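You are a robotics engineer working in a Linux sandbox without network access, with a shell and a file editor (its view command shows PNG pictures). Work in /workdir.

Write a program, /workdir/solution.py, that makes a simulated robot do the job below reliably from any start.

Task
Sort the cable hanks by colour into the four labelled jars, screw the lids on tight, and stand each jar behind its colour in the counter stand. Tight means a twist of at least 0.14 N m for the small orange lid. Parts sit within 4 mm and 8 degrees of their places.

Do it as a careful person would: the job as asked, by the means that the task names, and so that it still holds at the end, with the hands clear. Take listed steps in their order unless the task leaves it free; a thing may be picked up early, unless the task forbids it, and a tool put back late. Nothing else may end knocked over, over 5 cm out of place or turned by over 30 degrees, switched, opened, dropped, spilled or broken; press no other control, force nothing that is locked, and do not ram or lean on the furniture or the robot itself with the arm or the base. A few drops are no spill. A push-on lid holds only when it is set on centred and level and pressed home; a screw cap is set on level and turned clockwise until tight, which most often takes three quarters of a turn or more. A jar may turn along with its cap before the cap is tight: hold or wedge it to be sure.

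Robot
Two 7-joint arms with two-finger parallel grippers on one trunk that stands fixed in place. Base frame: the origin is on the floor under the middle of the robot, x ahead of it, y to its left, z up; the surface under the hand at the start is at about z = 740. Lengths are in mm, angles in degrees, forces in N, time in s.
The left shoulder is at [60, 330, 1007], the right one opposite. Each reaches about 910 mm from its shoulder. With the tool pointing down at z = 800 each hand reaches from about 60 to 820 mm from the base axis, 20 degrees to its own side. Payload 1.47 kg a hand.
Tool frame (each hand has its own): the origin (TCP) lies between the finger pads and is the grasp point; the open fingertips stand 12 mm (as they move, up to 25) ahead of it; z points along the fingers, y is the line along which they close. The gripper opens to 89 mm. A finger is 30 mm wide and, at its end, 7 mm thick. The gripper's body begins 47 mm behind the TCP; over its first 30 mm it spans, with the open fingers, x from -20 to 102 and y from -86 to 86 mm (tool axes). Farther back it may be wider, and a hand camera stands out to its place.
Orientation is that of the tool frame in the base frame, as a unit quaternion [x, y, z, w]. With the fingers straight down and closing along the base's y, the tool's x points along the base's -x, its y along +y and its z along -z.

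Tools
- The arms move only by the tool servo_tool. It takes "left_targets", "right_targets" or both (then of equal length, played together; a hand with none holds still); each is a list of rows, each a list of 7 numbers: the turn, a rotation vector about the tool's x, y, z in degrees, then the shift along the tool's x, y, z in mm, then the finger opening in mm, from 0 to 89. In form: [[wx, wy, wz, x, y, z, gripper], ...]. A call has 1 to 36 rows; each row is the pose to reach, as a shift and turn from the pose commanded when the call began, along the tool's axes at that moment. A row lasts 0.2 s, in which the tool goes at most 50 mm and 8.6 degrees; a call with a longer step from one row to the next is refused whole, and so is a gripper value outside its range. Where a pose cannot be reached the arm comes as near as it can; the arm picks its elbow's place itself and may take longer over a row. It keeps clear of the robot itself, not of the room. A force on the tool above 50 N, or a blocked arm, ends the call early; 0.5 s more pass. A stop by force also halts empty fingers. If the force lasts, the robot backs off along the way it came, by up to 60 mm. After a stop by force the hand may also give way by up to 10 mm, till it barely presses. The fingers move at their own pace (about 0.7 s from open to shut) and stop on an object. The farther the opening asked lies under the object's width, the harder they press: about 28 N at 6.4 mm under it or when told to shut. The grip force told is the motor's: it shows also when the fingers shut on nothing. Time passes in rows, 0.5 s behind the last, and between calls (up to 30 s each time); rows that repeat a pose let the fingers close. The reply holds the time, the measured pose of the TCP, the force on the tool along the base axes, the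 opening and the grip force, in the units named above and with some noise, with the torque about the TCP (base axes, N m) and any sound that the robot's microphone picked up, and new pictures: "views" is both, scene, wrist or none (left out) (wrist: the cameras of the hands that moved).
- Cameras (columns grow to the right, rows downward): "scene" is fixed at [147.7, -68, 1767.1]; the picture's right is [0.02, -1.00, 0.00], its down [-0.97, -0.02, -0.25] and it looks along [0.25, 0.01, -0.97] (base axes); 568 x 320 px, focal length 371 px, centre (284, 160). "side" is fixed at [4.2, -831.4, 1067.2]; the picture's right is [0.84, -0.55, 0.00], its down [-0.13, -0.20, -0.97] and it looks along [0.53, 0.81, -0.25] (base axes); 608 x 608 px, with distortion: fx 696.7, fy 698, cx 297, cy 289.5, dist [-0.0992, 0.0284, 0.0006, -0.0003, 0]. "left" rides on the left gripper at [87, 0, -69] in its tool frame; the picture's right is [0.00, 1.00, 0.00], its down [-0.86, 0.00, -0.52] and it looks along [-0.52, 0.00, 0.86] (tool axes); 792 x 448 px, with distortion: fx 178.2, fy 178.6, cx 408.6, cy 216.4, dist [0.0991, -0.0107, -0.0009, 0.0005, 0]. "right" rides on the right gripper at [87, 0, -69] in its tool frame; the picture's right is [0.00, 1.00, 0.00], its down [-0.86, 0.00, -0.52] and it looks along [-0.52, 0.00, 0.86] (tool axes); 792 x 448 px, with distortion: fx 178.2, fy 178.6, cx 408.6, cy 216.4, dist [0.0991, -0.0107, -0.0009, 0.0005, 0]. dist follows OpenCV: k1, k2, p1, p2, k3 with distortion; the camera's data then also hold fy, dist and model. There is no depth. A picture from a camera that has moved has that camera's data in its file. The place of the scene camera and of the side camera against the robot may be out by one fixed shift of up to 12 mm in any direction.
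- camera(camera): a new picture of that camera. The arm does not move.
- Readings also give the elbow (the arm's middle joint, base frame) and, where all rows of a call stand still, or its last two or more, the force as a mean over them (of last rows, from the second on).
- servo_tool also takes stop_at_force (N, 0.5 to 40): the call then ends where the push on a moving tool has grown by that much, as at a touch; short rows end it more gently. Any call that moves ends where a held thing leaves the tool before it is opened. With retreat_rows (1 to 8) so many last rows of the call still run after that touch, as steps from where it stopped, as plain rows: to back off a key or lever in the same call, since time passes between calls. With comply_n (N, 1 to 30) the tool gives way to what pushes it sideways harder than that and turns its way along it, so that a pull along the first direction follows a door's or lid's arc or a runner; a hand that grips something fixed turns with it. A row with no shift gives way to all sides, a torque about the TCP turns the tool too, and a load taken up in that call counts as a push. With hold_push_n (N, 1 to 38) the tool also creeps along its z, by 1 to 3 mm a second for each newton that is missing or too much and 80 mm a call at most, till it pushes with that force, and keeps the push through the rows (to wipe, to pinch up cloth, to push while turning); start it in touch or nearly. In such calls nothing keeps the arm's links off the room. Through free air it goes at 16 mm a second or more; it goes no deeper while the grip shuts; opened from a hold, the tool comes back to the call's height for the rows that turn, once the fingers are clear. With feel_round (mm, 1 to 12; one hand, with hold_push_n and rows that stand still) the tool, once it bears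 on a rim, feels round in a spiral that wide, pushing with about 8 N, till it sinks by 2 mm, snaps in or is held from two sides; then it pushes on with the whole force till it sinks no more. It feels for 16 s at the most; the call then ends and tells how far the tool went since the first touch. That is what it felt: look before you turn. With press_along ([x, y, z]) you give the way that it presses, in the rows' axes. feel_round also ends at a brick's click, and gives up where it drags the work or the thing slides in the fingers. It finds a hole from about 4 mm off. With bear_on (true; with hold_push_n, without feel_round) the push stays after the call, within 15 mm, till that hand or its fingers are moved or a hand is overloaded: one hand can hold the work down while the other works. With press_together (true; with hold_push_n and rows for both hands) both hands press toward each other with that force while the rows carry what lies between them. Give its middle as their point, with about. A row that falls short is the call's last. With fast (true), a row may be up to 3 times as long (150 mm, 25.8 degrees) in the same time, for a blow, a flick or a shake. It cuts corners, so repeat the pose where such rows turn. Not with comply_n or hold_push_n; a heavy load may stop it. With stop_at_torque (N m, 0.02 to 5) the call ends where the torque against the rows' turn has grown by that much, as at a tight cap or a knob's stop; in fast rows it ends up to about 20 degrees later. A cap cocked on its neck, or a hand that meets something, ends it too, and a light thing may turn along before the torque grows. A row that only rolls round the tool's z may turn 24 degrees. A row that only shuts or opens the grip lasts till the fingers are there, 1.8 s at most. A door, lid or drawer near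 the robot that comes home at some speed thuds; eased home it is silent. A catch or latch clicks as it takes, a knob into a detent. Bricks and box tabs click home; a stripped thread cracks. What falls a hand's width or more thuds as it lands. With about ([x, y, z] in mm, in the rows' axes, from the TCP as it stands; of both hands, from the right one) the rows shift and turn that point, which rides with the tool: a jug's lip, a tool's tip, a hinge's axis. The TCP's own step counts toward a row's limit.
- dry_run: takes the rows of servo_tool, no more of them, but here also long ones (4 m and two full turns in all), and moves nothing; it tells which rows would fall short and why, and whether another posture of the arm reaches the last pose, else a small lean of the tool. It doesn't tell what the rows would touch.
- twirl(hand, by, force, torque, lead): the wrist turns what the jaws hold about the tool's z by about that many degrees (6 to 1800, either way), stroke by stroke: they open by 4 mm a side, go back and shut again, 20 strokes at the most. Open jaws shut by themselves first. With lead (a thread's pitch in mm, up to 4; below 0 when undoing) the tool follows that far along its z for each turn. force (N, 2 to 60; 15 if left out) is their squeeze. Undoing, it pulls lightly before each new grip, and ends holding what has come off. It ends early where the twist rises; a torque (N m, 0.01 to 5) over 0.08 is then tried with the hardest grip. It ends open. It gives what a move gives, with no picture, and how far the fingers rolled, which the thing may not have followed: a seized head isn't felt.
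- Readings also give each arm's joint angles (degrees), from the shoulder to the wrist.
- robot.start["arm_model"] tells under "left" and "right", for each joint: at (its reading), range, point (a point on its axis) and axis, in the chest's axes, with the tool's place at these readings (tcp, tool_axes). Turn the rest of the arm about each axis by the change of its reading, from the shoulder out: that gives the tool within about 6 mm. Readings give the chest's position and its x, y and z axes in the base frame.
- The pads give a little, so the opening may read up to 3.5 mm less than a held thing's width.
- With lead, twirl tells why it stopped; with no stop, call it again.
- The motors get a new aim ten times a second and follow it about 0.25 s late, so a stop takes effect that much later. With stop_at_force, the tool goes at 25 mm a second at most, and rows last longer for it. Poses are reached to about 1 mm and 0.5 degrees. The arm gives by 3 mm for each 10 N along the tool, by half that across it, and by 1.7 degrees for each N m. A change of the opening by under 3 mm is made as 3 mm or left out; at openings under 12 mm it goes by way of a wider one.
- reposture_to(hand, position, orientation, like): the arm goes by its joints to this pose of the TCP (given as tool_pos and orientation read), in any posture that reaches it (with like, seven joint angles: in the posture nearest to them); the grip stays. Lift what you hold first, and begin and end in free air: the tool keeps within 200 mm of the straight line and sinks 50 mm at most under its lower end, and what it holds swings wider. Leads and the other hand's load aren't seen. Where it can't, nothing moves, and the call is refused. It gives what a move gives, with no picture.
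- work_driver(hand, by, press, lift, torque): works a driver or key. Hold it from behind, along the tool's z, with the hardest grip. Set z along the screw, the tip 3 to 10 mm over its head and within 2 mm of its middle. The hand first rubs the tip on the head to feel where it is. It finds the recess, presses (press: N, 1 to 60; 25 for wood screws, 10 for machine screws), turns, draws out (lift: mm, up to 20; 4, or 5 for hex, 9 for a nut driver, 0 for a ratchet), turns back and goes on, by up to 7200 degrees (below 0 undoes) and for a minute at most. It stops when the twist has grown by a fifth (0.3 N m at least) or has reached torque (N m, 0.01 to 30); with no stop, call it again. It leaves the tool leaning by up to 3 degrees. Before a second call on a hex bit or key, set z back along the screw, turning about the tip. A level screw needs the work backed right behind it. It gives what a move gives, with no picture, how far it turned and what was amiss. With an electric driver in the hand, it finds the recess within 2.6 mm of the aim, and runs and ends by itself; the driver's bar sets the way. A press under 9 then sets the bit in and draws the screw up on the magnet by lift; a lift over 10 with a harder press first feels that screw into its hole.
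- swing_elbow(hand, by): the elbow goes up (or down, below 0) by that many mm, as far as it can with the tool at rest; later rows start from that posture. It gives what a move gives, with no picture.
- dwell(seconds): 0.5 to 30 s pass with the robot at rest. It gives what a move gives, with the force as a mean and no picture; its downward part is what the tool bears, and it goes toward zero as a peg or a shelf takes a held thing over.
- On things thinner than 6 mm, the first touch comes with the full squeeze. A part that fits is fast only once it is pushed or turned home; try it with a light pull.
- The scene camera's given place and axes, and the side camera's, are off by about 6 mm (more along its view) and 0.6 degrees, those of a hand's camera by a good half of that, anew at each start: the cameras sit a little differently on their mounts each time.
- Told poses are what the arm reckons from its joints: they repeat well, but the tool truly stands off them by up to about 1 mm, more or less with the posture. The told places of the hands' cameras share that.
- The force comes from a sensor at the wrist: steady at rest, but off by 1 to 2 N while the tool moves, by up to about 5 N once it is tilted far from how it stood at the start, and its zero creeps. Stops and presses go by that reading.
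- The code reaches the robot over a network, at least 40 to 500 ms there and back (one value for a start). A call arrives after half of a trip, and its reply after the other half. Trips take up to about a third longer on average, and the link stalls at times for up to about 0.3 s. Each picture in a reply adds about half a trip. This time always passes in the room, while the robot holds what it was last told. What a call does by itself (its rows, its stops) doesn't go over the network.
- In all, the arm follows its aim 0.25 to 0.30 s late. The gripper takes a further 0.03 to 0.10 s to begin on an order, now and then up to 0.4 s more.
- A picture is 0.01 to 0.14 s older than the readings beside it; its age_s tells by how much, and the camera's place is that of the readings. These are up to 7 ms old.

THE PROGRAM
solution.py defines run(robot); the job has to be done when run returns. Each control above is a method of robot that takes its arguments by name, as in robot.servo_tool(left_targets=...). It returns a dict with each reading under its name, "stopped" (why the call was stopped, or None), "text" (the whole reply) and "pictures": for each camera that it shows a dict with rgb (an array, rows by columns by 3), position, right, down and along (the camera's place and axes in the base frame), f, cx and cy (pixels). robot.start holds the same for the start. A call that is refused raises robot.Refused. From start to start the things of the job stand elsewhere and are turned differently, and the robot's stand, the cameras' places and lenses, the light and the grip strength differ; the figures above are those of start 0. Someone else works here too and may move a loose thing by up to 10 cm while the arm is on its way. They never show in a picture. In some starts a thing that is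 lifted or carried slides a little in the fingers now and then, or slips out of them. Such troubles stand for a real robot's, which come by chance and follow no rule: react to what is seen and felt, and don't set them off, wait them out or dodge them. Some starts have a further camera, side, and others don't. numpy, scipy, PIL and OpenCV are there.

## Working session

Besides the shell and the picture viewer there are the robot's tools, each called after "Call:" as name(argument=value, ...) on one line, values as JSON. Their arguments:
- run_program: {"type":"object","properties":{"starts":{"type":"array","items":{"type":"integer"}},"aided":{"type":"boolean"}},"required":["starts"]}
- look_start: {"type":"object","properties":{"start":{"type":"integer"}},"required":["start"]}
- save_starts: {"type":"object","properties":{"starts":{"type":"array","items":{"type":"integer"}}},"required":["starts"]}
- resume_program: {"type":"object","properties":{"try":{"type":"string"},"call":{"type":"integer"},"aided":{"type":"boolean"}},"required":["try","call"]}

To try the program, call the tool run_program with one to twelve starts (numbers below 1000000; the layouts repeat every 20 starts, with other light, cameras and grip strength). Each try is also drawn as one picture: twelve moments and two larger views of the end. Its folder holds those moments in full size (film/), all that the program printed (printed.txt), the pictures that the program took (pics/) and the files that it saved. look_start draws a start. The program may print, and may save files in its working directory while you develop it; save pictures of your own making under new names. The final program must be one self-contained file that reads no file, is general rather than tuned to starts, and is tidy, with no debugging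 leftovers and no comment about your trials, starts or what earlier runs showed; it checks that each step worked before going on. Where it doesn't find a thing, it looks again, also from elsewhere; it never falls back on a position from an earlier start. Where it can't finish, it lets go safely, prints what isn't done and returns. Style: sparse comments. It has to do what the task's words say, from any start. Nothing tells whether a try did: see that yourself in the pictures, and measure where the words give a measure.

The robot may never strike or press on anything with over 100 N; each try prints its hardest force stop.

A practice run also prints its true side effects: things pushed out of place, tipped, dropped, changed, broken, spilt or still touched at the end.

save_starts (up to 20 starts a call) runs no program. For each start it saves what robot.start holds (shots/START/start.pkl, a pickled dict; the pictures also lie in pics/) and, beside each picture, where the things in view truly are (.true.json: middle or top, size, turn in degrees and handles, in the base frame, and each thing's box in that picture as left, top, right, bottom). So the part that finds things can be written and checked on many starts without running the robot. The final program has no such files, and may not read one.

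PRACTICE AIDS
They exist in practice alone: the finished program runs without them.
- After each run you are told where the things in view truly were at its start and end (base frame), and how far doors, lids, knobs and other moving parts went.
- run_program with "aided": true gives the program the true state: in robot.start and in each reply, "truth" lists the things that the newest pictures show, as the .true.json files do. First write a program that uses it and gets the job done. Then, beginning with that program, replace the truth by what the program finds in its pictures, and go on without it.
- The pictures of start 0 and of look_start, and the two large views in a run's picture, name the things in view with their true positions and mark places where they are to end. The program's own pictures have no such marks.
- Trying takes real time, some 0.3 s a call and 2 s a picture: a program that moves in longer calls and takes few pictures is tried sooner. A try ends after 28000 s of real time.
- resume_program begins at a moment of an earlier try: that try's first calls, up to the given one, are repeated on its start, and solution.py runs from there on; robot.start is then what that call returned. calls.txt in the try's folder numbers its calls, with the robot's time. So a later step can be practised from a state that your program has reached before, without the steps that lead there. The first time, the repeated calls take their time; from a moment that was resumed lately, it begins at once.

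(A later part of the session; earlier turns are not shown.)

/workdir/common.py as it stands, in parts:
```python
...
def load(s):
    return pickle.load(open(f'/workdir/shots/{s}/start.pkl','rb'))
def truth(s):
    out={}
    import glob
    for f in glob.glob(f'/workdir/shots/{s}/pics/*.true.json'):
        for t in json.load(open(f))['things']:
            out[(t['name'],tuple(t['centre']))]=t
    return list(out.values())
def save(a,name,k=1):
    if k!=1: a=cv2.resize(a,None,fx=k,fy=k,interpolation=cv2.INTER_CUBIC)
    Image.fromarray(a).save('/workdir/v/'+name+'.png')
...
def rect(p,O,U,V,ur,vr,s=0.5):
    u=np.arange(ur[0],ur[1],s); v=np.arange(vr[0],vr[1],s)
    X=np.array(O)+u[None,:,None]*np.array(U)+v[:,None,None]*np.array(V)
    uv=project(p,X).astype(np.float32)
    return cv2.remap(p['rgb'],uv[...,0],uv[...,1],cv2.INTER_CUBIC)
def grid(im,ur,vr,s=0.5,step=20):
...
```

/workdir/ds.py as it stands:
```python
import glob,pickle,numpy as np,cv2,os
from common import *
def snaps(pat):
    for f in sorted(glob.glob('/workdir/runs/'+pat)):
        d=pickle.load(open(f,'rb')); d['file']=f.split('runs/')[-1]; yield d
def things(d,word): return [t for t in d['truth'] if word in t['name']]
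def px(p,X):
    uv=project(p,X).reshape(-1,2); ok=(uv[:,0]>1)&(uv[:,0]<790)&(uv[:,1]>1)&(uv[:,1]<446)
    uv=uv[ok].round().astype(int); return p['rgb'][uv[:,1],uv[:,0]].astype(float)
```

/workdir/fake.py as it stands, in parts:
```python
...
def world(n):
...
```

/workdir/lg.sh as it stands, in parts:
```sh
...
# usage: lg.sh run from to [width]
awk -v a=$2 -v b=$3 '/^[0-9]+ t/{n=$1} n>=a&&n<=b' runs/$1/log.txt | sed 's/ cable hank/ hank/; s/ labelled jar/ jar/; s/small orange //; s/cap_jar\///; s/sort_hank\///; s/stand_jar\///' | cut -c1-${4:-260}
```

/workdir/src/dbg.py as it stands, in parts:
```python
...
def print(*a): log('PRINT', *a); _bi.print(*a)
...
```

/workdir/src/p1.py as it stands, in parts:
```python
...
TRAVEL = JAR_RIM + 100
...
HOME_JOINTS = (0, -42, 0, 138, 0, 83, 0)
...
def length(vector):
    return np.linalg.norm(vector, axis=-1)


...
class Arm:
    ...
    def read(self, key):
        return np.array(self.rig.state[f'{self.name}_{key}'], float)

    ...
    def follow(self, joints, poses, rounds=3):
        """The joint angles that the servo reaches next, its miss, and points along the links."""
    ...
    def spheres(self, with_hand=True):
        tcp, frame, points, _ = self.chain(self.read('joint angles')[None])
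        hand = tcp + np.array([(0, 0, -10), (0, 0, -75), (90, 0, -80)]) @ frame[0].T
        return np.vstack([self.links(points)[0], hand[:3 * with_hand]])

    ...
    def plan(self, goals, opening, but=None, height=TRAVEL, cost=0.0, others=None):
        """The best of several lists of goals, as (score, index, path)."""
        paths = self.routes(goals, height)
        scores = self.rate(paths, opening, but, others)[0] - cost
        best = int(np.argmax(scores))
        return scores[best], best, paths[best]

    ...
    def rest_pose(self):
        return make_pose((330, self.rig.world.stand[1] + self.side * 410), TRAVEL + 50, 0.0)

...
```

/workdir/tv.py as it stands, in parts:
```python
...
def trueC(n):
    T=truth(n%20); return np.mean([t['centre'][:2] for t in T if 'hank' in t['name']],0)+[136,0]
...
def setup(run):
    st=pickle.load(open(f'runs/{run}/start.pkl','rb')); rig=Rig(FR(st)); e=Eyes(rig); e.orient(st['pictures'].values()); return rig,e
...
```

View /workdir/runs/012_start229/film.png

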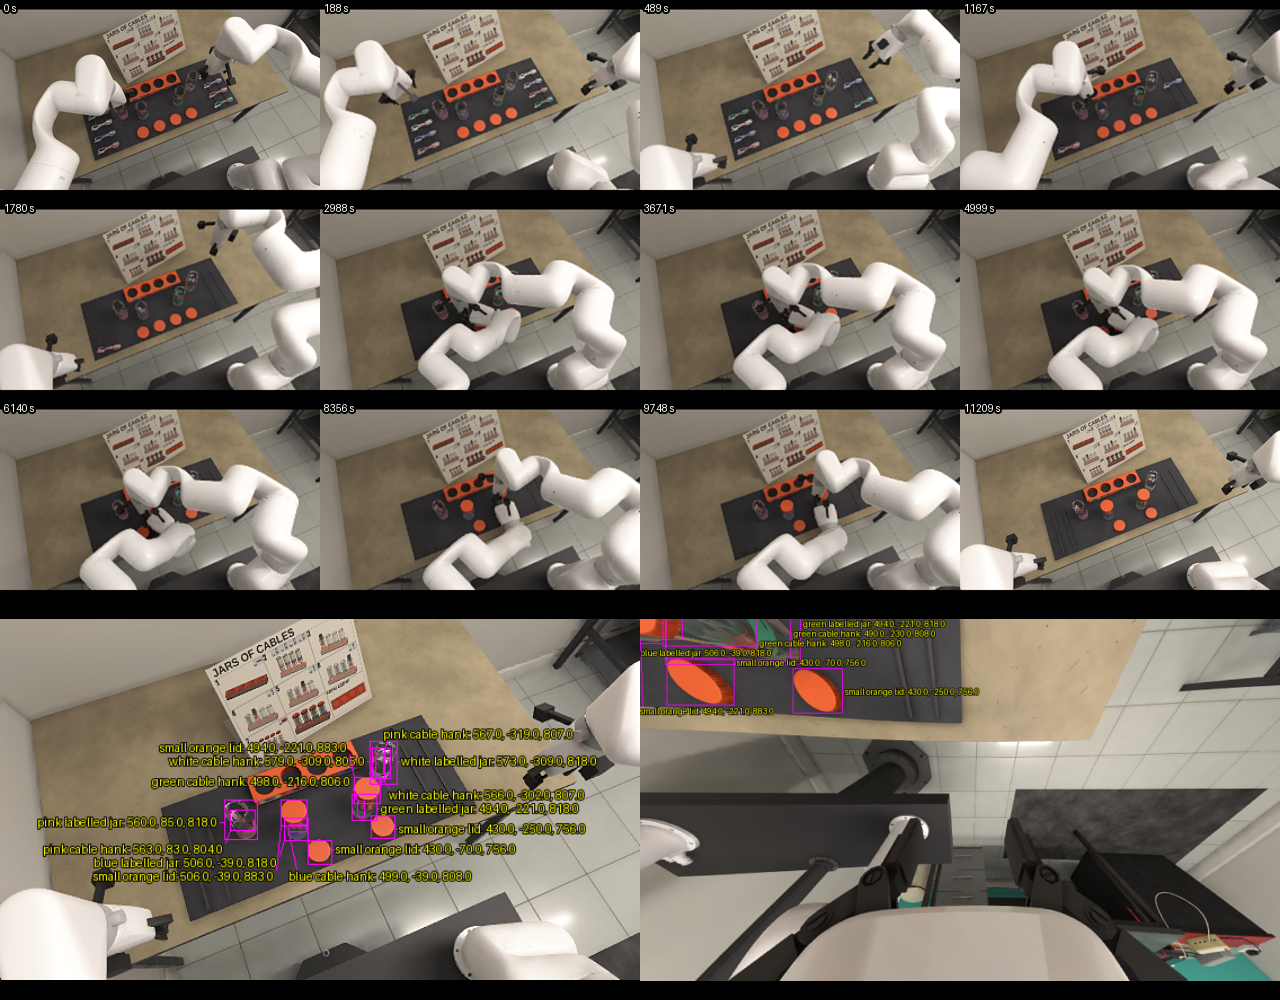

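```bash
cd /workdir; cat > k1.py <<'EOF'
from tv import *
rig,e=setup('012_start229'); a=rig.arms[0]
rig.world.stand=np.array([649.,-115])
d=list(snaps('012_start229/012_*.pkl'))[0]; rig.state=d['state']
sc,_,path=a.plan([[a.rest_pose()]],70,a.pose,TRAVEL+20,others=a.other.spheres(False)); print(sc,path)
q=a.read('joint angles')[None]; p=a.pose
for g in path:
    c=g-p; m=int(max(length(c[:3])/45,length(c[3:])/7.5))+1
    for x in np.linspace(p,g,m+1)[1:]:
        q,_,L=a.follow(q,x[None]); print(q[0].round(),L[0,3].round(),L[0,4].round(),L[0,7].round())
    p=g
EOF
python3 k1.py; grep -h -E "leant|blocked" runs/0*/log.txt | cut -c1-330 | head -20; cat sheet.py
```

```text
-0.23234766974486565 [[ 536.    25.8 1022.3  102.6    0.2]
 [ 453.4  186.9 1030.2   51.3    0.1]
 [ 330.   295.  1038.     0.     0. ]
 [ 330.   295.  1038.     0.     0. ]]
[ 50.  19. -21.  85.   7.  77. 131.] [ 120.  258. 1285.] [ 164.  235. 1269.] [ 469.   61. 1269.]
[ 50.  14. -21.  92.   5.  76. 123.] [ 105.  277. 1292.] [ 150.  253. 1280.] [ 457.   84. 1270.]
[ 49.   9. -21.  97.   3.  75. 115.] [  90.  295. 1296.] [ 136.  271. 1289.] [ 445.  106. 1271.]
[ 49.   4. -21. 102.   2.  74. 108.] [  75.  313. 1299.] [ 121.  289. 1295.] [ 433.  129. 1273.]
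[ 48.   0. -22. 107.  -0.  73. 100.] [  60.  330. 1300.] [ 107.  307. 1300.] [ 421.  151. 1274.]
[ 47.  -4. -22. 111.  -2.  73.  92.] [  45.  346. 1299.] [  92.  324. 1303.] [ 408.  174. 1275.]
[ 47.  -9. -23. 115.  -4.  73.  84.] [  30.  362. 1297.] [  78.  341. 1304.] [ 396.  196. 1276.]
[ 46. -13. -24. 119.  -5.  73.  76.] [  15.  377. 1293.] [  63.  358. 1303.] [ 384.  218. 1277.]
[ 47. -18. -24. 123.  -7.  74.  69.] [  -1.  394. 1286.] [  46.  376. 1301.] [ 367.  235. 1278.]
[ 47. -22. -25. 126. -10.  75.  63.] [ -17.  411. 1278.] [  29.  394. 1296.] [ 350.  251. 1279.]
[ 47. -27. -25. 129. -12.  76.  56.] [ -32.  428. 1267.] [  13.  412. 1289.] [ 333.  268. 1280.]
[ 47. -32. -26. 132. -14.  78.  50.] [ -47.  445. 1254.] [  -3.  431. 1280.] [ 315.  284. 1281.]
[ 47. -38. -26. 135. -16.  80.  43.] [ -62.  461. 1239.] [ -19.  449. 1268.] [ 298.  300. 1283.]
[ 47. -43. -27. 137. -18.  83.  37.] [ -75.  476. 1222.] [ -35.  467. 1254.] [ 281.  317. 1284.]
[ 47. -48. -27. 139. -20.  86.  30.] [ -88.  491. 1202.] [ -49.  484. 1237.] [ 264.  333. 1285.]
[ 47. -48. -27. 139. -20.  86.  30.] [ -88.  491. 1202.] [ -49.  484. 1237.] [ 264.  333. 1285.]
 l t 3.4 p [406.7, 113.3, 1033.0] [-110.4   16.5] q [-61, 70, 121, 123, -48, 88, -39] F [0.6, 0.3, -0.2] T [-0.04, 0.07, -0.03] w 88.8 0.0 ['the left upper arm leant on something, up to 103 N', 'hardest press of base, trunk or arm so far: 56 N', 'stops so far: 1', 'stopped (left hand): the arm was blocked (upper arm on something
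 r t 9.2 p [380.0, -239.7, 1009.9] [100.1   9.9] q [18, -29, -8, 137, 7, 71, -90] F [-0.1, -0.2, 0.0] T [0.04, -0.02, 0.0] w 88.8 0.1 ['the left upper arm leant on something, up to 32 N', 'hardest press of base, trunk or arm so far: 56 N', 'stops so far: 1']
 l t 12.4 p [405.3, 103.7, 1032.1] [-108.6   15.9] q [-60, 68, 120, 122, -48, 87, -36] F [0.4, 0.1, 0.2] T [-0.01, 0.04, -0.01] w 88.8 0.0 ['the left upper arm leant on something, up to 46 N', 'hardest press of base, trunk or arm so far: 56 N', 'stops so far: 2', 'stopped in row 2 (left hand): the arm was blocked (upper arm on s
 r t 12.4 p [380.6, -239.1, 1010.2] [98.6 10.1] q [18, -29, -8, 137, 7, 71, -89] F [-0.1, -0.1, 0.1] T [0.02, -0.02, -0.01] w 88.8 0.1 ['the left upper arm leant on something, up to 46 N', 'hardest press of base, trunk or arm so far: 56 N', 'stops so far: 2', 'stopped in row 2 (left hand): the arm was blocked (upper arm on somet
 l t 4.2 p [399.1, 123.6, 1015.6] [-115.2   12.9] q [-59, 69, 119, 122, -47, 92, -43] F [0.1, -0.1, -0.2] T [0.02, 0.02, -0.01] w 88.8 0.0 ['the left upper arm leant on something, up to 66 N', 'hardest press of base, trunk or arm so far: 56 N', 'stops so far: 1', 'stopped (left hand): the arm was blocked (upper arm on something 
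 l t 8.1 p [398.0, 127.9, 1016.3] [-108.8   13.1] q [-62, 69, 120, 124, -47, 90, -37] F [-0.1, -0.2, 0.1] T [0.03, -0.02, 0.0] w 88.8 0.1 ['the left upper arm leant on something, up to 28 N', 'hardest press of base, trunk or arm so far: 56 N', 'stops so far: 2', 'stopped in row 3 (left hand): the arm was blocked (upper arm on so
 r t 8.1 p [380.2, -238.0, 1011.5] [94.7 10.3] q [19, -30, -8, 138, 7, 71, -85] F [0.1, 0.2, 0.8] T [-0.06, 0.01, -0.01] w 88.8 0.0 ['the left upper arm leant on something, up to 28 N', 'hardest press of base, trunk or arm so far: 56 N', 'stops so far: 2', 'stopped in row 3 (left hand): the arm was blocked (upper arm on somethin
13 t29.8 choose/rest/go l [330.3 287.2 1038.6 -0.2 0.3] q [47 -47 -26 139 -19 85 30] F [-0.3 -0.2 0.1] T [0.03 -0.04 0.00] w 88.7 ['the left forearm leant on something, up to 52 N', 'stopped in row 15 (left hand): the arm was blocked (forearm on something outside); the commanded pose is now the measured one']
PRINT Setback: stopped in row 15 (left hand): the arm was blocked (forearm on something outside); the commanded pose is now the measured one.
import sys,pickle,numpy as np,cv2
from common import save
def sheet(files,name,cols=2,k=1):
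    ims=[]
    for f in files:
        d=pickle.load(open(f,'rb')); im=d['pic']['rgb'].copy()
        cv2.putText(im,f.split('runs/')[-1],(4,14),0,.45,(255,255,0))
        ims.append(im)
    while len(ims)%cols: ims.append(ims[0]*0)
    save(np.vstack([np.hstack(ims[i:i+cols]) for i in range(0,len(ims),cols)]),name,k)
if __name__=='__main__': sheet(sys.argv[2:],sys.argv[1])
```

```bash
cd /workdir; python3 - <<'EOF'
import pickle,numpy as np,glob
from common import *
for r in (220,223,226,229):
    st=pickle.load(open(f'runs/012_start{r}/start.pkl','rb'))
    print(r,{k:np.round(v['position']).tolist() for k,v in st['pictures'].items()})
for n in range(20):
    st=load(n); T=truth(n); C=np.mean([t['centre'][:2] for t in T if 'hank' in t['name']],0)+[136,0]
    print(n,C.round(),{k:np.round(v['position']).tolist() for k,v in st['pictures'].items() if k in('side','scene')})
EOF
python3 sheet.py a runs/012_start229/006_*.pkl runs/012_start229/008_*.pkl runs/012_start229/010_*.pkl runs/012_start229/012_*.pkl runs/012_start229/027_*.pkl runs/012_start229/029_*.pkl; ls runs/012_start229/film | head -20
```

```text
220 {'scene': [105.0, -15.0, 1752.0], 'right': [351.0, -254.0, 1171.0], 'left': [284.0, 125.0, 1172.0], 'side': [231.0, -890.0, 1147.0]}
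223 {'scene': [115.0, 106.0, 1769.0], 'right': [341.0, -177.0, 1113.0], 'left': [495.0, 320.0, 1084.0], 'side': [229.0, -789.0, 1178.0]}
226 {'scene': [534.0, 126.0, 1788.0], 'right': [345.0, -169.0, 1130.0], 'left': [266.0, 170.0, 1174.0], 'side': [201.0, -778.0, 1100.0]}
229 {'scene': [178.0, 9.0, 1726.0], 'right': [405.0, -349.0, 1074.0], 'left': [399.0, 84.0, 1121.0], 'side': [77.0, -1234.0, 1140.0]}
0 [549. -65.] {'scene': [148.0, -68.0, 1767.0], 'side': [4.0, -831.0, 1067.0]}
1 [ 499. -115.] {'scene': [112.0, -74.0, 1776.0], 'side': [91.0, -1282.0, 1200.0]}
2 [599.  85.] {'scene': [702.0, 243.0, 1742.0], 'side': [86.0, -687.0, 1162.0]}
3 [499.  35.] {'scene': [130.0, 22.0, 1776.0], 'side': [170.0, -1107.0, 1316.0]}
4 [499.  85.] {'scene': [445.0, 64.0, 2152.0], 'side': [179.0, -749.0, 1132.0]}
5 [599. -15.] {'scene': [132.0, 96.0, 1735.0], 'side': [111.0, -803.0, 1075.0]}
6 [599.  35.] {'scene': [703.0, 69.0, 1756.0], 'side': [190.0, -781.0, 1069.0]}
7 [ 649. -115.] {'scene': [648.0, 32.0, 1769.0], 'side': [575.0, -1284.0, 1233.0]}
8 [549.  35.] {'scene': [81.0, -59.0, 1754.0], 'side': [141.0, -788.0, 1114.0]}
9 [ 649. -115.] {'scene': [672.0, 136.0, 1740.0], 'side': [-256.0, -1483.0, 1336.0]}
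10 [649. -65.] {'scene': [696.0, -169.0, 1768.0], 'side': [-134.0, -1522.0, 1313.0]}
11 [ 649. -115.] {'scene': [776.0, -129.0, 1749.0], 'side': [129.0, -881.0, 1133.0]}
12 [649.  85.] {'scene': [541.0, 418.0, 1729.0], 'side': [38.0, -600.0, 1199.0]}
13 [499. -15.] {'scene': [-54.0, -368.0, 1636.0], 'side': [99.0, -832.0, 1139.0]}
14 [549.  35.] {'scene': [45.0, -29.0, 1736.0], 'side': [247.0, -754.0, 1276.0]}
15 [549. -15.] {'scene': [163.0, -69.0, 1757.0], 'side': [216.0, -818.0, 1174.0]}
16 [649.  35.] {'scene': [574.0, -51.0, 1789.0], 'side': [152.0, -707.0, 1211.0]}
17 [549. -15.] {'scene': [140.0, -157.0, 1761.0], 'side': [206.0, -1123.0, 1418.0]}
18 [649. -65.] {'scene': [731.0, 217.0, 2092.0], 'side': [10.0, -1081.0, 1420.0]}
19 [649. -65.] {'scene': [722.0, 73.0, 1755.0], 'side': [-30.0, -721.0, 1192.0]}
00_0s.png
01_188s.png
02_489s.png
03_1167s.png
04_1780s.png
05_2988s.png
06_3671s.png
07_4999s.png
08_6140s.png
09_8356s.png
10_9748s.png
11_11209s.png
```

View /workdir/v/a.png

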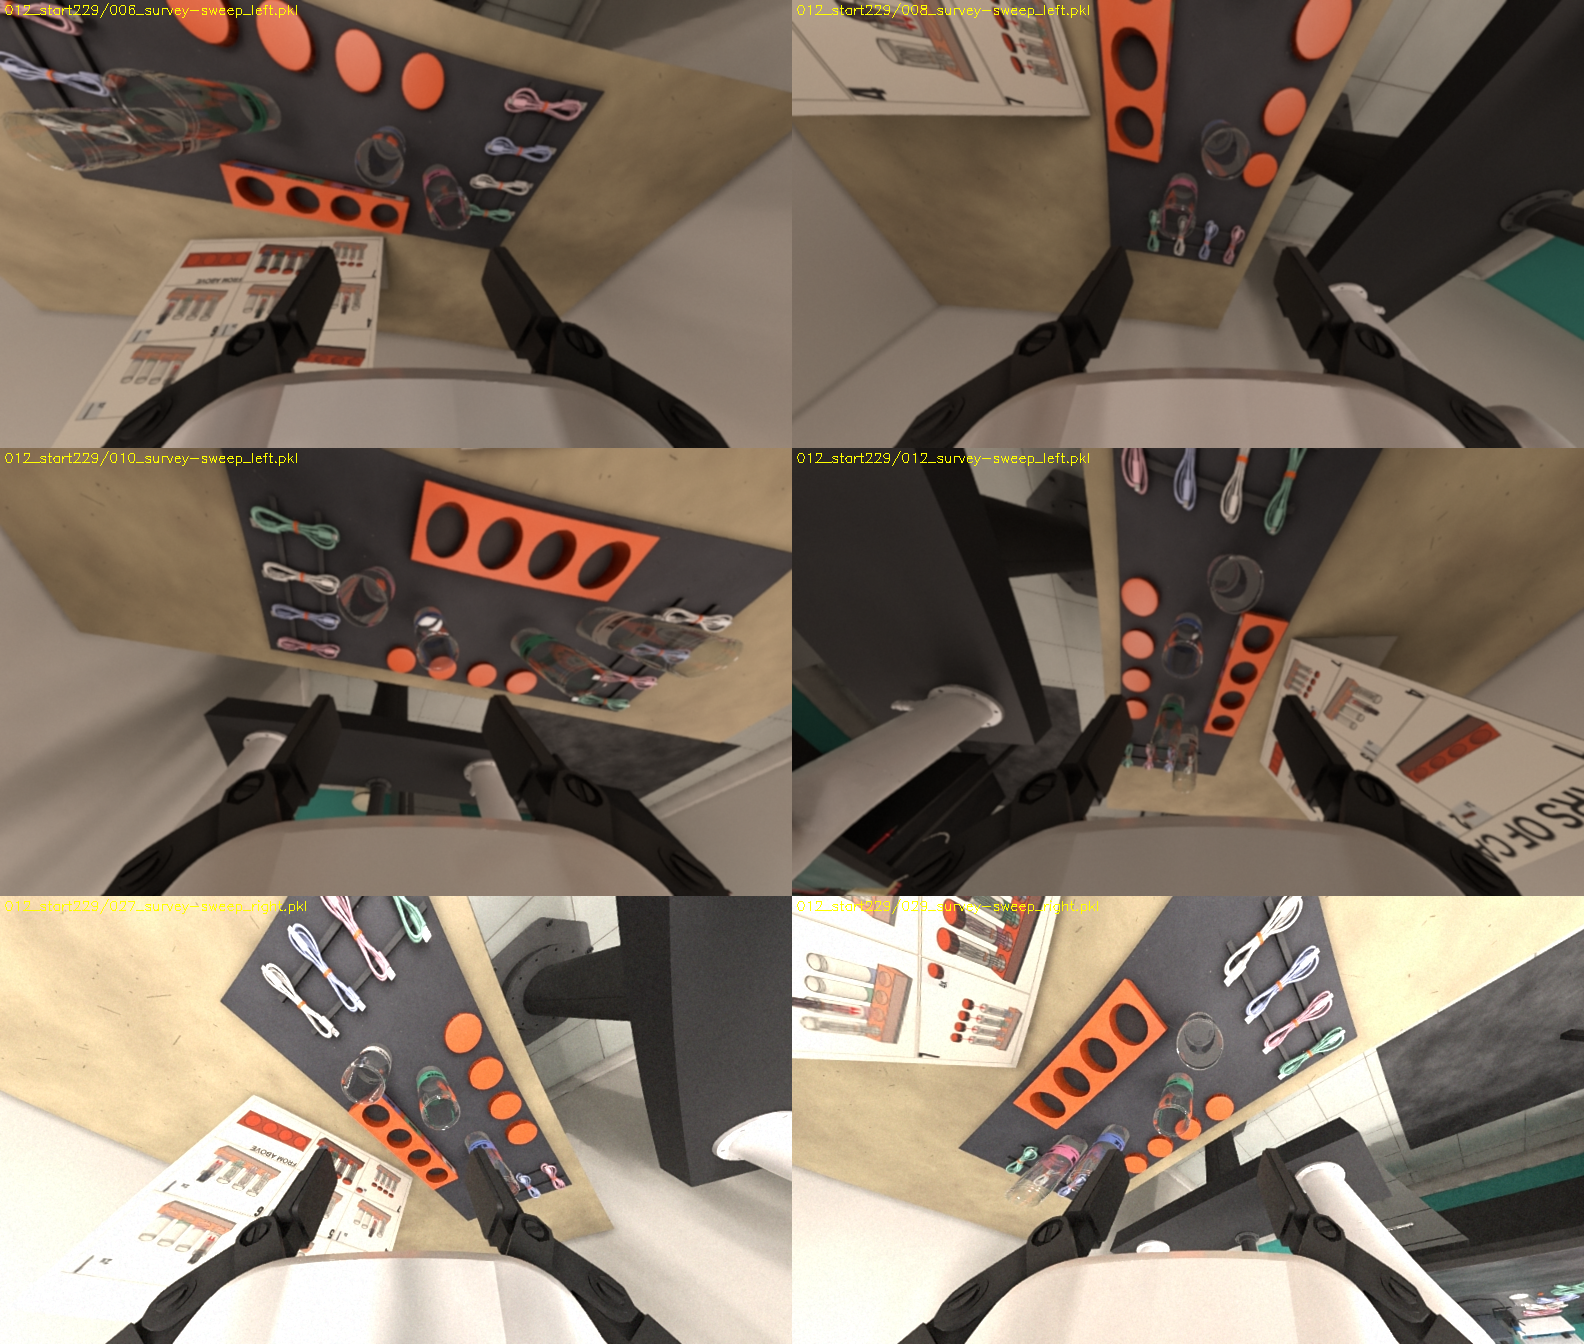

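```bash
cd /workdir; cat > k2.py <<'EOF'
from common import *
import pickle,glob
ims=[]
for r,f in ((229,'008'),(220,'008'),(223,'008'),(226,'008')):
    T=truth(r%20); C=np.mean([t['centre'][:2] for t in T if 'hank' in t['name']],0)+[136,0]
    best=None
    for f in sorted(glob.glob(f'runs/012_start{r}/0[01]*left.pkl'))[:4]:
        d=pickle.load(open(f,'rb'))
        if best is None or d['pic']['along'][1]>best['pic']['along'][1]: best=d
    im=rect(best['pic'],[C[0],C[1],740],[0,1,0],[1,0,0],(300,900),(-400,500),2)
    im=grid(im,(300,900),(-400,500),2,100); cv2.putText(im,f'{r} {C}',(30,30),0,.5,(255,255,0)); ims.append(im)
save(np.hstack(ims),'a')
EOF
python3 k2.py
```

```text
(no output)
```

View /workdir/v/a.png

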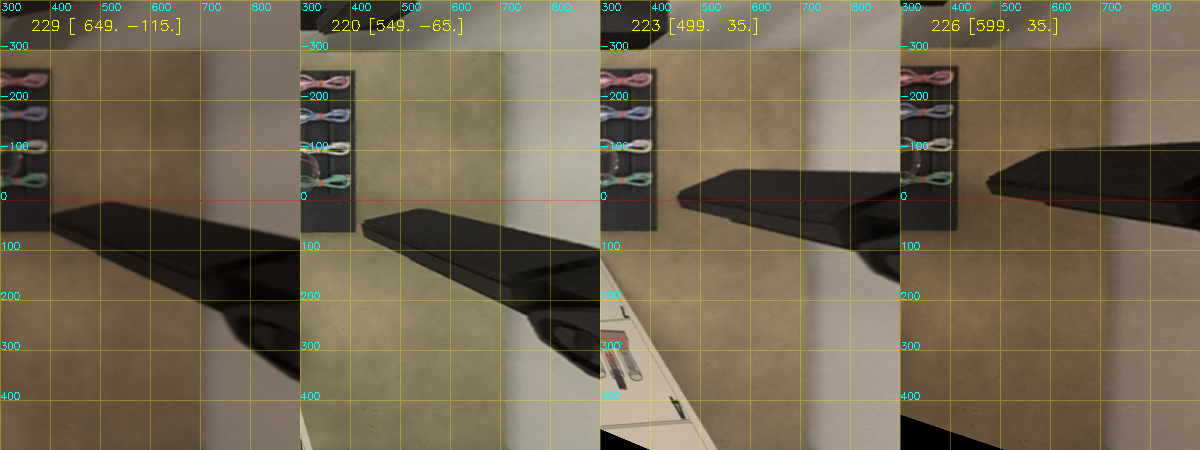

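```bash
cd /workdir; cat > k1.py <<'EOF'
from tv import *
cases=[(220,1,[55,33,18,79,-49,109,135],None),(223,0,[49,20,32,110,-88,72,123],None),(229,1,[64,28,-7,93,-65,68,114],[2,-41,4,140,3,81,4]),(229,1,[33,32,34,92,-81,83,117],[2,-41,4,140,3,81,4])]
for r,i,q,qo in cases:
    rig,e=setup(f'012_start{r}'); a=rig.arms[i]; rig.world.stand=trueC(r); o=a.other
    rig.state=dict(rig.state)
    if qo is None: qo=o.follow(np.array([HOME_JOINTS],float),o.rest_pose()[None],25)[0][0]
    rig.state[a.name+'_joint angles']=q; rig.state[o.name+'_joint angles']=qo
    A,B=a.spheres(),o.spheres(); D=length(A[:,None]-B); R=np.r_[a.LINK_RADII,a.HAND_RADII]
    G=D-R[:,None]-R
    print(r,np.round(qo)); 
    for k in np.argsort(G.ravel())[:4]:
        m,n=np.unravel_index(k,G.shape); print('  ',m,n,round(D[m,n]),round(G[m,n]),A[m].round(),B[n].round())
EOF
python3 k1.py; grep -n -B3 -A1 "187 t412.8" runs/012_start220/log.txt | cut -c1-200;  grep -E "^[0-9]+ t.* l \[" runs/012_start220/log.txt | awk '$1<187' | tail -2 | cut -c1-200;  grep -E "^[0-9]+ t.* r \[" runs/012_start223/log.txt | awk '$1<384' | tail -2 | cut -c1-200
```

```text
220 [ -1. -42.  -2. 141.  -1.  81.  -2.]
   7 10 191 49 [ 272.  175. 1178.] [ 330.  345. 1113.]
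   8 10 189 57 [ 344.  160. 1078.] [ 330.  345. 1113.]
   10 10 254 74 [ 374.  108. 1035.] [ 330.  345. 1113.]
   8 9 188 86 [ 344.  160. 1078.] [ 330.  345. 1048.]
223 [ -2. -41.  -5. 140.  -3.  81.  -6.]
   10 10 211 31 [ 304. -188. 1021.] [ 330. -375. 1113.]
   10 9 191 41 [ 304. -188. 1021.] [ 330. -375. 1048.]
   11 10 186 66 [ 333. -189. 1106.] [ 330. -375. 1113.]
   9 10 220 70 [ 364. -191.  996.] [ 330. -375. 1113.]
229 [  2 -41   4 140   3  81   4]
   7 10 183 41 [ 329.  111. 1133.] [ 332.  293. 1113.]
   8 10 181 49 [ 422.  146. 1059.] [ 332.  293. 1113.]
   10 10 247 67 [ 481.  119. 1023.] [ 332.  293. 1113.]
   8 9 173 71 [ 422.  146. 1059.] [ 331.  293. 1048.]
229 [  2 -41   4 140   3  81   4]
   7 10 183 41 [ 332.  112. 1136.] [ 332.  293. 1113.]
   8 10 183 51 [ 423.  144. 1059.] [ 332.  293. 1113.]
   10 10 250 70 [ 482.  115. 1023.] [ 332.  293. 1113.]
   8 9 175 73 [ 423.  144. 1059.] [ 331.  293. 1048.]
233-   SEE jar blue [418.3 34.6] err [0.3 -0.4]
234-186 t410.7 sort_hank/put_hank/go r [407.9 52.4 1018.4 -60.3 54.8] q [55 32 18 76 -50 112 132] F [-0.3 1.3 2.6] T [0.20 0.14 -0.04] w 26.4 
235-      > blue cable hank [416.0 38.0 975.0] yaw -60.0 tilt 1 rel [-26 0 39]
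236:187 t412.8 sort_hank/put_hank/go r [407.9 52.1 986.9 -60.3 54.7] q [55 33 18 79 -49 109 135] F [-0.3 1.4 2.6] T [0.19 0.14 -0.04] w 26.4 ['right hand out of reach, approached as far as the arm can
237-      > blue cable hank [416.0 38.0 943.0] yaw -60.0 tilt 1 rel [-26 -0 39]
133 t300.0 survey/sweep/go l [338.9 -4.5 1023.5 -185.0 -0.1] q [78 -9 -26 117 -4 72 -131] F [0.1 0.2 -0.5] T [-0.04 0.02 0.01] w 88.8 
135 t306.3 choose/rest/go l [329.2 345.8 1037.5 0.1 0.1] q [22 -45 -18 140 -12 83 11] F [0.1 0.0 -0.4] T [0.00 0.01 0.01] w 88.8 
380 t957.7 cap_jar/take_lid/go r [276.8 -10.7 987.7 139.8 0.0] q [0 -27 48 130 21 70 -102] F [0.0 -0.1 -0.8] T [-0.01 0.01 -0.03] w 58.0 
381 t963.0 cap_jar/rest/go r [331.3 -374.3 1037.3 -0.0 0.1] q [-46 -47 25 139 18 84 -30] F [0.0 0.1 -0.3] T [-0.01 0.00 -0.02] w 58.0 
```

```bash
cd /workdir; grep -E "PRINT|JARS|HANKS" runs/012_start223/log.txt | grep -B2 "jar is missing" | cut -c1-230 | head -24;  grep -E "PRINT|JARS" runs/012_start226/log.txt | grep -B1 "jar is missing" | cut -c1-230; grep -E "PRINT|HANKS|SEE hank" runs/012_start229/log.txt | cut -c1-230 | sed -n 7,62p
```

```text
   JARS white[423.0 -160.0][-0.0 0.0] pink MISSING green[367.7 -65.3][-0.3 -0.3] blue[375.8 127.7][0.8 0.7]
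   HANKS 0
PRINT Setback: a jar is missing.
   JARS white[422.8 -159.8][-0.2 0.2] pink MISSING green[367.8 -65.4][-0.2 -0.4] blue[376.0 127.8][1.0 0.8]
   HANKS 0
PRINT Setback: a jar is missing.
   JARS white[423.0 -160.1][-0.0 -0.1] pink MISSING green[367.9 -65.4][-0.1 -0.4] blue[376.0 127.9][1.0 0.9]
   HANKS 0
PRINT Setback: a jar is missing.
--
   JARS white[392.7 -189.0][-1.3 0.0] pink MISSING green[367.6 -65.2][-0.4 -0.2] blue[376.0 127.7][1.0 0.7]
   HANKS 0
PRINT Setback: a jar is missing.
   JARS white[392.8 -189.1][-1.2 -0.1] pink MISSING green[367.5 -65.4][-0.5 -0.4] blue[376.1 127.8][1.1 0.8]
   HANKS 0
PRINT Setback: a jar is missing.
--
   JARS white[393.0 -189.2][-1.0 -0.2] pink MISSING green[391.1 -91.5][0.1 0.5]L892 blue[376.5 127.7][1.5 0.7]
   HANKS 0
PRINT Setback: a jar is missing.
   JARS white[512.0 -181.6][0.0 0.4]L890 pink[523.5 230.6][0.5 0.6] green[470.6 -65.7][-0.4 0.3] blue MISSING
PRINT Setback: a jar is missing.
PRINT Setback: the labels of the stand could not be read.
   HANKS 9 w[3.6 -8.4 -18.6]-2 w[0.0 -2.4 -3.8]-1 w!![2.9 -4.1 -4.5]-1 w!![3.5 -2.9 -2.6]-1 w!![-9.1 1.1 -3.0]2 p[0.1 -1.3 -5.0]-3 g[4.0 -4.2 -4.0]-3 g[0.0 -1.9 -5.5]-2 b[-0.2 -2.1 -3.8]-3
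PRINT Setback: the white hank has moved.
   HANKS 8 w[-0.1 -3.5 -6.6]-1 w[0.1 -2.8 -3.9]-2 w!![2.9 -3.6 -6.9]-1 p[0.8 -2.9 -3.9]-3 g[5.3 -3.0 -5.0]-3 g[0.2 -3.0 -2.8]-1 b[0.4 -3.0 -3.1]-3 b[1.2 -4.4 -10.6]-4
   SEE hank [485.6 -441.9 755.1] 93 err [3.6 -6.9 -6.9] -1.1
   SEE hank [606.7 -433.0 755.4] 92 err [0.7 2.0 -6.6] -1.8
PRINT Setback: the blue hank has moved.
   HANKS 6 w[0.2 -1.9 -4.8]-1 w!![2.6 -6.2 -13.5]-1 p[0.2 -1.5 -5.1]-3 g[6.3 -2.8 -3.0]-3 g[0.0 -3.1 -1.7]-1 b[0.6 -2.6 -3.1]-3
PRINT Setback: the white hank has moved.
   HANKS 6 w[-0.0 -2.7 -3.7]-2 w!![2.1 -3.8 -7.2]-0 p[0.8 -2.9 -3.4]-3 g[6.2 -3.0 -4.4]-3 g[0.3 -2.8 -3.2]-2 b[0.5 -2.9 -2.9]-3
   SEE hank [419.9 -434.9 757.6] 92 err [-0.1 0.1 -4.4] -2.2
PRINT Setback: the white hank has moved.
   HANKS 5 w[0.3 -2.2 -4.3]-2 w!![2.6 -6.6 -14.2]-1 p[0.7 -1.6 -4.9]-3 g[0.3 -3.4 -1.2]-2 b[-0.2 -2.3 -4.1]-3
PRINT Setback: the white hank has moved.
   HANKS 5 w[-0.0 -2.8 -3.6]-2 p[0.6 -3.0 -3.4]-3 g[0.2 -2.9 -3.1]-1 b[0.3 -3.0 -3.0]-3 b[1.6 -4.1 -9.5]-3
   SEE hank [606.7 197.6 758.9] 91 err [0.7 -7.4 -3.1] -2.9
   SEE hank [544.2 197.4 758.4] 92 err [0.2 -7.6 -3.6] -1.9
PRINT Setback: the hank does not go into the white jar.
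   HANKS 3 w!![2.0 -7.8 -17.6]1 p[0.1 -1.0 -6.2]-3 b[-0.0 -2.1 -4.5]-3
   SEE hank [482.4 196.7 757.5] 90 err [0.4 -8.3 -4.5] -4.3
   SEE hank [421.1 195.1 755.8] 90 err [1.1 -9.9 -6.2] -4.1
PRINT Setback: the left hand met something on its way down.
   HANKS 2 w!![2.3 -6.0 -11.8]-0 p[0.3 -1.5 -4.8]-3
PRINT Setback: the white hank has moved.
   HANKS 2 p[0.8 -2.9 -3.4]-3 b[1.5 -4.4 -9.9]-3
   SEE hank [420.8 197.5 758.6] 90 err [0.8 -7.5 -3.4] -4.5
PRINT Setback: the pink jar has moved.
   HANKS 2 p[1.7 -3.2 -2.7]-10 b[2.6 -3.5 -6.8]-4
   SEE hank [420.1 195.7 759.3] 86 err [0.1 -7.3 -2.7] -11.2
PRINT Setback: the left hand met something on its way down.
   HANKS 2 p[0.7 -1.8 -4.0]-10 b[1.9 -3.3 -3.0]-4
   SEE hank [544.7 -435.8 759.0] 92 err [0.7 -0.8 -3.0] -2.4
   SEE hank [420.3 195.0 758.0] 86 err [0.3 -8.0 -4.0] -11.1
PRINT Setback: the left hand met something on its way down.
   HANKS 1 p[0.7 -1.9 -5.2]-10
   SEE hank [420.1 194.2 756.8] 86 err [0.1 -8.8 -5.2] -11.3
PRINT Setback: the left hand met something on its way down.
   HANKS 1 p[0.8 -3.0 -3.5]-10
   SEE hank [420.2 195.6 758.5] 86 err [0.2 -7.4 -3.5] -11.3
PRINT Setback: the left hand met something on its way down.
   HANKS 1 p[1.0 -3.1 -3.4]-10
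   SEE hank [420.5 195.4 758.6] 86 err [0.5 -7.6 -3.4] -11.2
PRINT Setback: the left hand met something on its way down.
   HANKS 1 p[0.7 -1.7 -4.3]-10
   SEE hank [420.6 194.6 757.7] 86 err [0.6 -8.4 -4.3] -11.3
PRINT Setback: the left hand met something on its way down.
   HANKS 1 p[0.9 -2.9 -4.0]-9
   SEE hank [420.3 196.4 758.0] 86 err [0.3 -6.6 -4.0] -10.1
PRINT Setback: the pink jar has moved.
   HANKS 1 p[0.6 -3.5 -3.4]-17
   SEE hank [417.5 201.4 758.6] 78 err [0.5 -0.6 -3.4] -18.0
PRINT Setback: a hank is missing.
   HANKS 0
PRINT Setback: a hank is missing.
   HANKS 0
PRINT Setback: a hank is missing.
```

```bash
cd /workdir; n=$(grep -n "hank does not go into" runs/012_start229/log.txt | head -1 | cut -d: -f1); sed -n "$((n-62)),$((n))p" runs/012_start229/log.txt | sed 's/ cable hank/ hank/; s/ labelled jar/ jar/; s/sort_hank\///; s/ q \[[^]]*\]//' | cut -c1-170;  n=$(grep -n "met something" runs/012_start229/log.txt | head -1 | cut -d: -f1); sed -n "$((n-22)),$((n+3))p" runs/012_start229/log.txt | sed 's/ cable hank/ hank/; s/ labelled jar/ jar/; s/sort_hank\///; s/ q \[[^]]*\]//' | cut -c1-170
```

```text
368 t761.8 put_hank/go l [493.5 -273.7 1004.0 -24.0 34.8] F [-0.4 0.1 -0.4] T [-0.04 -0.03 -0.02] w 22.3 
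      > white hank [497.0 -274.0 961.0] yaw -27.0 tilt 157 rel [-22 -1 37]
369 t0.0 PIC put_hank-see_jar l
   SEE jar white [573.7 -311.6] err [0.7 -1.6]
370 t763.4 put_hank/go l [555.3 -303.8 1017.0 -23.8 55.0] F [-0.2 0.1 -0.3] T [-0.04 0.02 -0.01] w 22.3 
      > white hank [572.0 -310.0 978.0] yaw -26.0 tilt 175 rel [-22 -1 37]
371 t767.2 put_hank/go l [555.9 -304.7 952.5 -24.2 55.1] F [-0.2 -0.3 0.9] T [0.00 0.02 0.04] w 22.3 ["stopped in row 16 (left hand): the force on the tool changed by as 
      > white hank [572.0 -310.0 913.0] yaw -27.0 tilt 175 rel [-23 -2 36]
372 t769.0 put_hank/go l [556.7 -304.0 1018.9 -24.2 55.1] F [-0.1 -0.1 -0.2] T [-0.02 0.06 0.00] w 22.3 
      > white hank [573.0 -310.0 980.0] yaw -27.0 tilt 175 rel [-22 -1 36]
373 t769.8 put_hank/go l [562.8 -307.4 1017.3 -23.8 55.0] F [-0.1 -0.3 -0.5] T [-0.02 0.03 0.02] w 22.3 
      > white hank [579.0 -313.0 978.0] yaw -27.0 tilt 175 rel [-22 -1 37]
374 t773.6 put_hank/go l [563.9 -308.0 950.3 -23.8 55.0] F [-0.4 -0.3 0.5] T [-0.06 0.01 0.00] w 21.5 ["stopped in row 16 (left hand): the force on the tool changed by as
      > white jar [574.0 -309.0 818.0] yaw -90.0 tilt 1 rel [-103 -3 84]
      > white hank [580.0 -313.0 911.0] yaw -31.0 tilt 176 rel [-23 -2 36]
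375 t775.4 put_hank/go l [564.3 -307.6 1017.2 -23.8 55.0] F [-0.3 -0.2 0.0] T [-0.01 0.05 0.01] w 21.5 
      > white jar [573.0 -310.0 818.0] yaw -90.0 tilt 0 rel [-158 -1 122]
      > white hank [581.0 -313.0 978.0] yaw -31.0 tilt 176 rel [-22 -2 37]
      > white hank [578.0 -300.0 807.0] yaw -115.0 tilt 7 rel [-167 -12 128]
376 t776.4 put_hank/go l [547.5 -299.9 1018.2 -24.3 55.1] F [-0.3 -0.1 -0.4] T [-0.03 0.01 0.01] w 21.5 
      > white hank [563.0 -306.0 979.0] yaw -32.0 tilt 176 rel [-23 -1 36]
377 t779.8 put_hank/go l [547.2 -299.9 957.1 -24.3 55.1] F [0.1 -0.2 0.9] T [-0.06 0.00 -0.01] w 21.5 ["stopped in row 14 (left hand): the force on the tool changed by as
      > white hank [563.0 -305.0 918.0] yaw -32.0 tilt 176 rel [-23 -2 36]
378 t780.8 put_hank/go l [547.8 -299.5 1016.9 -24.2 54.9] F [-0.1 -0.6 -0.4] T [0.01 0.02 0.07] w 21.5 
      > white hank [564.0 -305.0 978.0] yaw -32.0 tilt 176 rel [-22 -2 36]
379 t781.8 put_hank/go l [557.7 -297.3 1019.6 -23.8 55.0] F [0.0 -0.3 -0.3] T [-0.02 0.05 0.01] w 21.5 
      > white hank [574.0 -303.0 981.0] yaw -32.0 tilt 176 rel [-22 -1 36]
380 t786.4 put_hank/go l [558.9 -297.8 928.4 -24.2 55.1] F [0.0 -0.3 -0.3] T [-0.03 0.05 0.01] w 21.2 ["stopped in row 20 (left hand): the force on the tool changed by as
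      > white jar [573.0 -308.0 819.0] yaw -91.0 tilt 1 rel [-80 4 77]
      > white hank [574.0 -302.0 890.0] yaw -33.0 tilt 174 rel [-23 -2 35]
      > white hank [580.0 -301.0 807.0] yaw -148.0 tilt 10 rel [-88 -6 86]
381 t787.5 put_hank/go l [559.4 -297.2 1018.4 -24.2 54.8] F [-0.4 0.0 -0.5] T [-0.04 0.00 0.02] w 21.2 
      > white jar [573.0 -310.0 818.0] yaw -91.0 tilt 0 rel [-154 6 130]
      > white hank [574.0 -302.0 980.0] yaw -33.0 tilt 174 rel [-23 -2 35]
      > white hank [579.0 -304.0 806.0] yaw -147.0 tilt 10 rel [-162 -2 139]
      > pink hank [570.0 -318.0 807.0] yaw 74.0 tilt 171 rel [-162 14 137]
382 t788.3 put_hank/go l [553.4 -310.7 1018.6 -23.6 55.1] F [0.4 -0.1 -0.2] T [-0.03 0.07 -0.02] w 21.2 
      > white hank [568.0 -315.0 980.0] yaw -33.0 tilt 174 rel [-23 -2 34]
383 t792.2 put_hank/go l [551.9 -311.3 946.2 -24.2 55.1] F [-0.1 -0.7 0.5] T [-0.05 0.02 0.02] w 21.2 ["stopped in row 17 (left hand): the force on the tool changed by as
      > white jar [573.0 -308.0 819.0] yaw -91.0 tilt 1 rel [-94 -12 87]
      > white hank [567.0 -316.0 908.0] yaw -33.0 tilt 174 rel [-22 -2 35]
      > white hank [581.0 -299.0 807.0] yaw -144.0 tilt 7 rel [-102 -24 97]
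      > pink hank [572.0 -312.0 808.0] yaw 68.0 tilt 166 rel [-103 -8 94]
384 t793.3 put_hank/go l [552.8 -310.2 1018.2 -24.3 54.9] F [0.1 0.3 -0.6] T [-0.08 0.02 -0.07] w 21.2 
      > white jar [573.0 -309.0 818.0] yaw -91.0 tilt 0 rel [-153 -9 130]
      > white hank [567.0 -315.0 979.0] yaw -33.0 tilt 174 rel [-23 -1 35]
      > white hank [581.0 -302.0 807.0] yaw -144.0 tilt 9 rel [-160 -19 140]
      > pink hank [570.0 -315.0 807.0] yaw 68.0 tilt 169 rel [-163 -2 136]
385 t794.2 put_hank/go l [572.7 -310.3 1018.2 -24.2 55.1] F [-0.2 -0.3 -0.6] T [-0.01 -0.01 0.04] w 21.2 
      > white hank [587.0 -315.0 980.0] yaw -33.0 tilt 174 rel [-23 -1 34]
386 t797.7 put_hank/go l [572.1 -312.0 956.5 -24.2 55.1] F [-0.1 -0.3 0.8] T [-0.04 -0.01 0.01] w 21.2 ["stopped in row 15 (left hand): the force on the tool changed by a
      > white hank [587.0 -316.0 918.0] yaw -33.0 tilt 174 rel [-23 -2 35]
387 t798.7 put_hank/go l [571.9 -311.6 1018.1 -23.7 55.1] F [-0.4 0.2 -0.5] T [-0.06 -0.01 -0.02] w 21.2 
      > white hank [587.0 -316.0 979.0] yaw -33.0 tilt 174 rel [-23 -2 35]
388 t800.4 put_hank/go l [540.4 -295.4 1016.4 -24.2 55.0] F [-0.2 0.2 -0.5] T [-0.06 0.01 -0.03] w 21.2 
      > white hank [555.0 -300.0 978.0] yaw -33.0 tilt 174 rel [-23 -2 34]
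389 t802.8 put_hank/go l [540.1 -296.2 982.7 -24.2 55.2] F [-0.3 -0.3 0.4] T [-0.04 -0.01 0.02] w 21.2 ["stopped in row 9 (left hand): the force on the tool changed by as
      > white hank [554.0 -300.0 944.0] yaw -34.0 tilt 173 rel [-24 -2 34]
      > white hank [580.0 -301.0 807.0] yaw -144.0 tilt 8 rel [-122 -12 132]
390 t803.7 put_hank/go l [539.8 -296.4 1018.5 -24.2 55.3] F [0.3 -0.2 0.1] T [-0.01 0.08 0.00] w 21.2 
      > white hank [554.0 -301.0 980.0] yaw -34.0 tilt 173 rel [-23 -2 34]
      > white hank [581.0 -302.0 807.0] yaw -144.0 tilt 9 rel [-151 -12 153]
PRINT Setback: the hank does not go into the white jar.
431 t887.0 take_hank/grasp/go l [482.0 241.0 809.8 89.9 -34.8] F [0.1 -0.7 -0.3] T [0.07 -0.02 0.03] w 47.6 
432 t889.4 take_hank/grasp/go l [483.2 241.1 780.4 90.0 -34.9] F [0.0 -0.4 0.2] T [0.11 -0.03 0.02] w 47.6 ["stopped in row 7 (left hand): the force on the tool changed b
433 t890.6 take_hank/grasp/fingers l [483.1 241.4 782.7 89.8 -34.8] F [-1.5 1.4 4.5] T [0.08 0.01 0.03] w 22.0 
      > blue hank [483.0 204.0 763.0] yaw -67.0 tilt 89 rel [-19 -0 38]
434 t892.2 take_hank/go l [482.2 240.9 986.2 89.7 -34.7] F [-0.1 -0.4 -0.7] T [0.03 -0.04 0.03] w 22.0 
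      > blue hank [482.0 203.0 966.0] yaw -66.0 tilt 89 rel [-20 -0 38]
435 t895.4 put_hank/go l [480.4 -56.4 1003.7 47.9 14.7] F [0.1 -0.8 -0.5] T [0.12 0.01 0.00] w 22.0 
      > blue hank [474.0 -63.0 962.0] yaw 47.0 tilt 138 rel [-19 -0 38]
436 t0.0 PIC put_hank-see_jar l
   SEE jar blue [517.9 -15.4] err [-0.1 -0.4]
437 t897.5 put_hank/go l [504.2 -29.9 1018.2 48.0 55.0] F [-0.1 -0.4 -0.1] T [-0.03 0.05 -0.02] w 22.0 
      > blue hank [517.0 -15.0 980.0] yaw 48.0 tilt 177 rel [-20 -0 38]
438 t902.1 put_hank/go l [504.4 -30.8 920.3 48.0 55.0] F [0.0 -0.4 0.0] T [-0.03 0.07 -0.01] w 22.0 
      > blue hank [518.0 -16.0 882.0] yaw 48.0 tilt 177 rel [-20 0 38]
439 t903.1 put_hank/let_go/fingers l [504.3 -30.8 920.3 48.0 55.0] F [-0.1 -0.5 0.2] T [-0.03 0.06 -0.01] w 47.6 
      > blue hank [512.0 -11.0 808.0] yaw 6.0 tilt 170 rel [-81 -8 81]
440 t904.1 put_hank/go l [503.4 -31.0 988.0 48.0 54.9] F [-0.1 -0.5 -0.1] T [0.01 0.03 -0.02] w 47.6 
441 t907.9 take_hank/go l [420.3 249.0 947.6 91.0 -35.2] F [-0.2 -0.2 -0.6] T [0.00 -0.03 0.04] w 47.6 
442 t0.0 PIC take_hank-see_hank l
   SEE hank [421.1 195.1 755.8] 90 err [1.1 -9.9 -6.2] -4.1
443 t909.5 take_hank/grasp/go l [421.7 239.3 810.5 89.7 -34.7] F [-0.2 -0.2 -0.2] T [0.03 -0.05 0.05] w 47.6 
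444 t911.8 take_hank/grasp/go l [421.6 238.8 782.1 89.8 -34.9] F [-1.2 0.3 1.3] T [0.10 -0.05 0.06] w 47.6 ["stopped in row 7 (left hand): the force on the tool changed b
PRINT Setback: the left hand met something on its way down.
445 t913.4 recover/withdraw/go l [420.0 238.6 988.3 90.0 -35.1] F [0.3 -0.4 0.0] T [0.06 0.02 -0.01] w 47.6 
446 t914.2 withdraw/rest/go l [420.6 239.0 1007.4 89.9 -34.8] F [0.1 -0.5 -0.2] T [0.05 -0.01 0.01] w 47.6 
447 t916.5 withdraw/rest/unwind l [329.5 294.7 1037.6 -0.1 0.3] F [0.0 -0.4 -0.4] T [0.08 0.00 -0.01] w 47.6 
```

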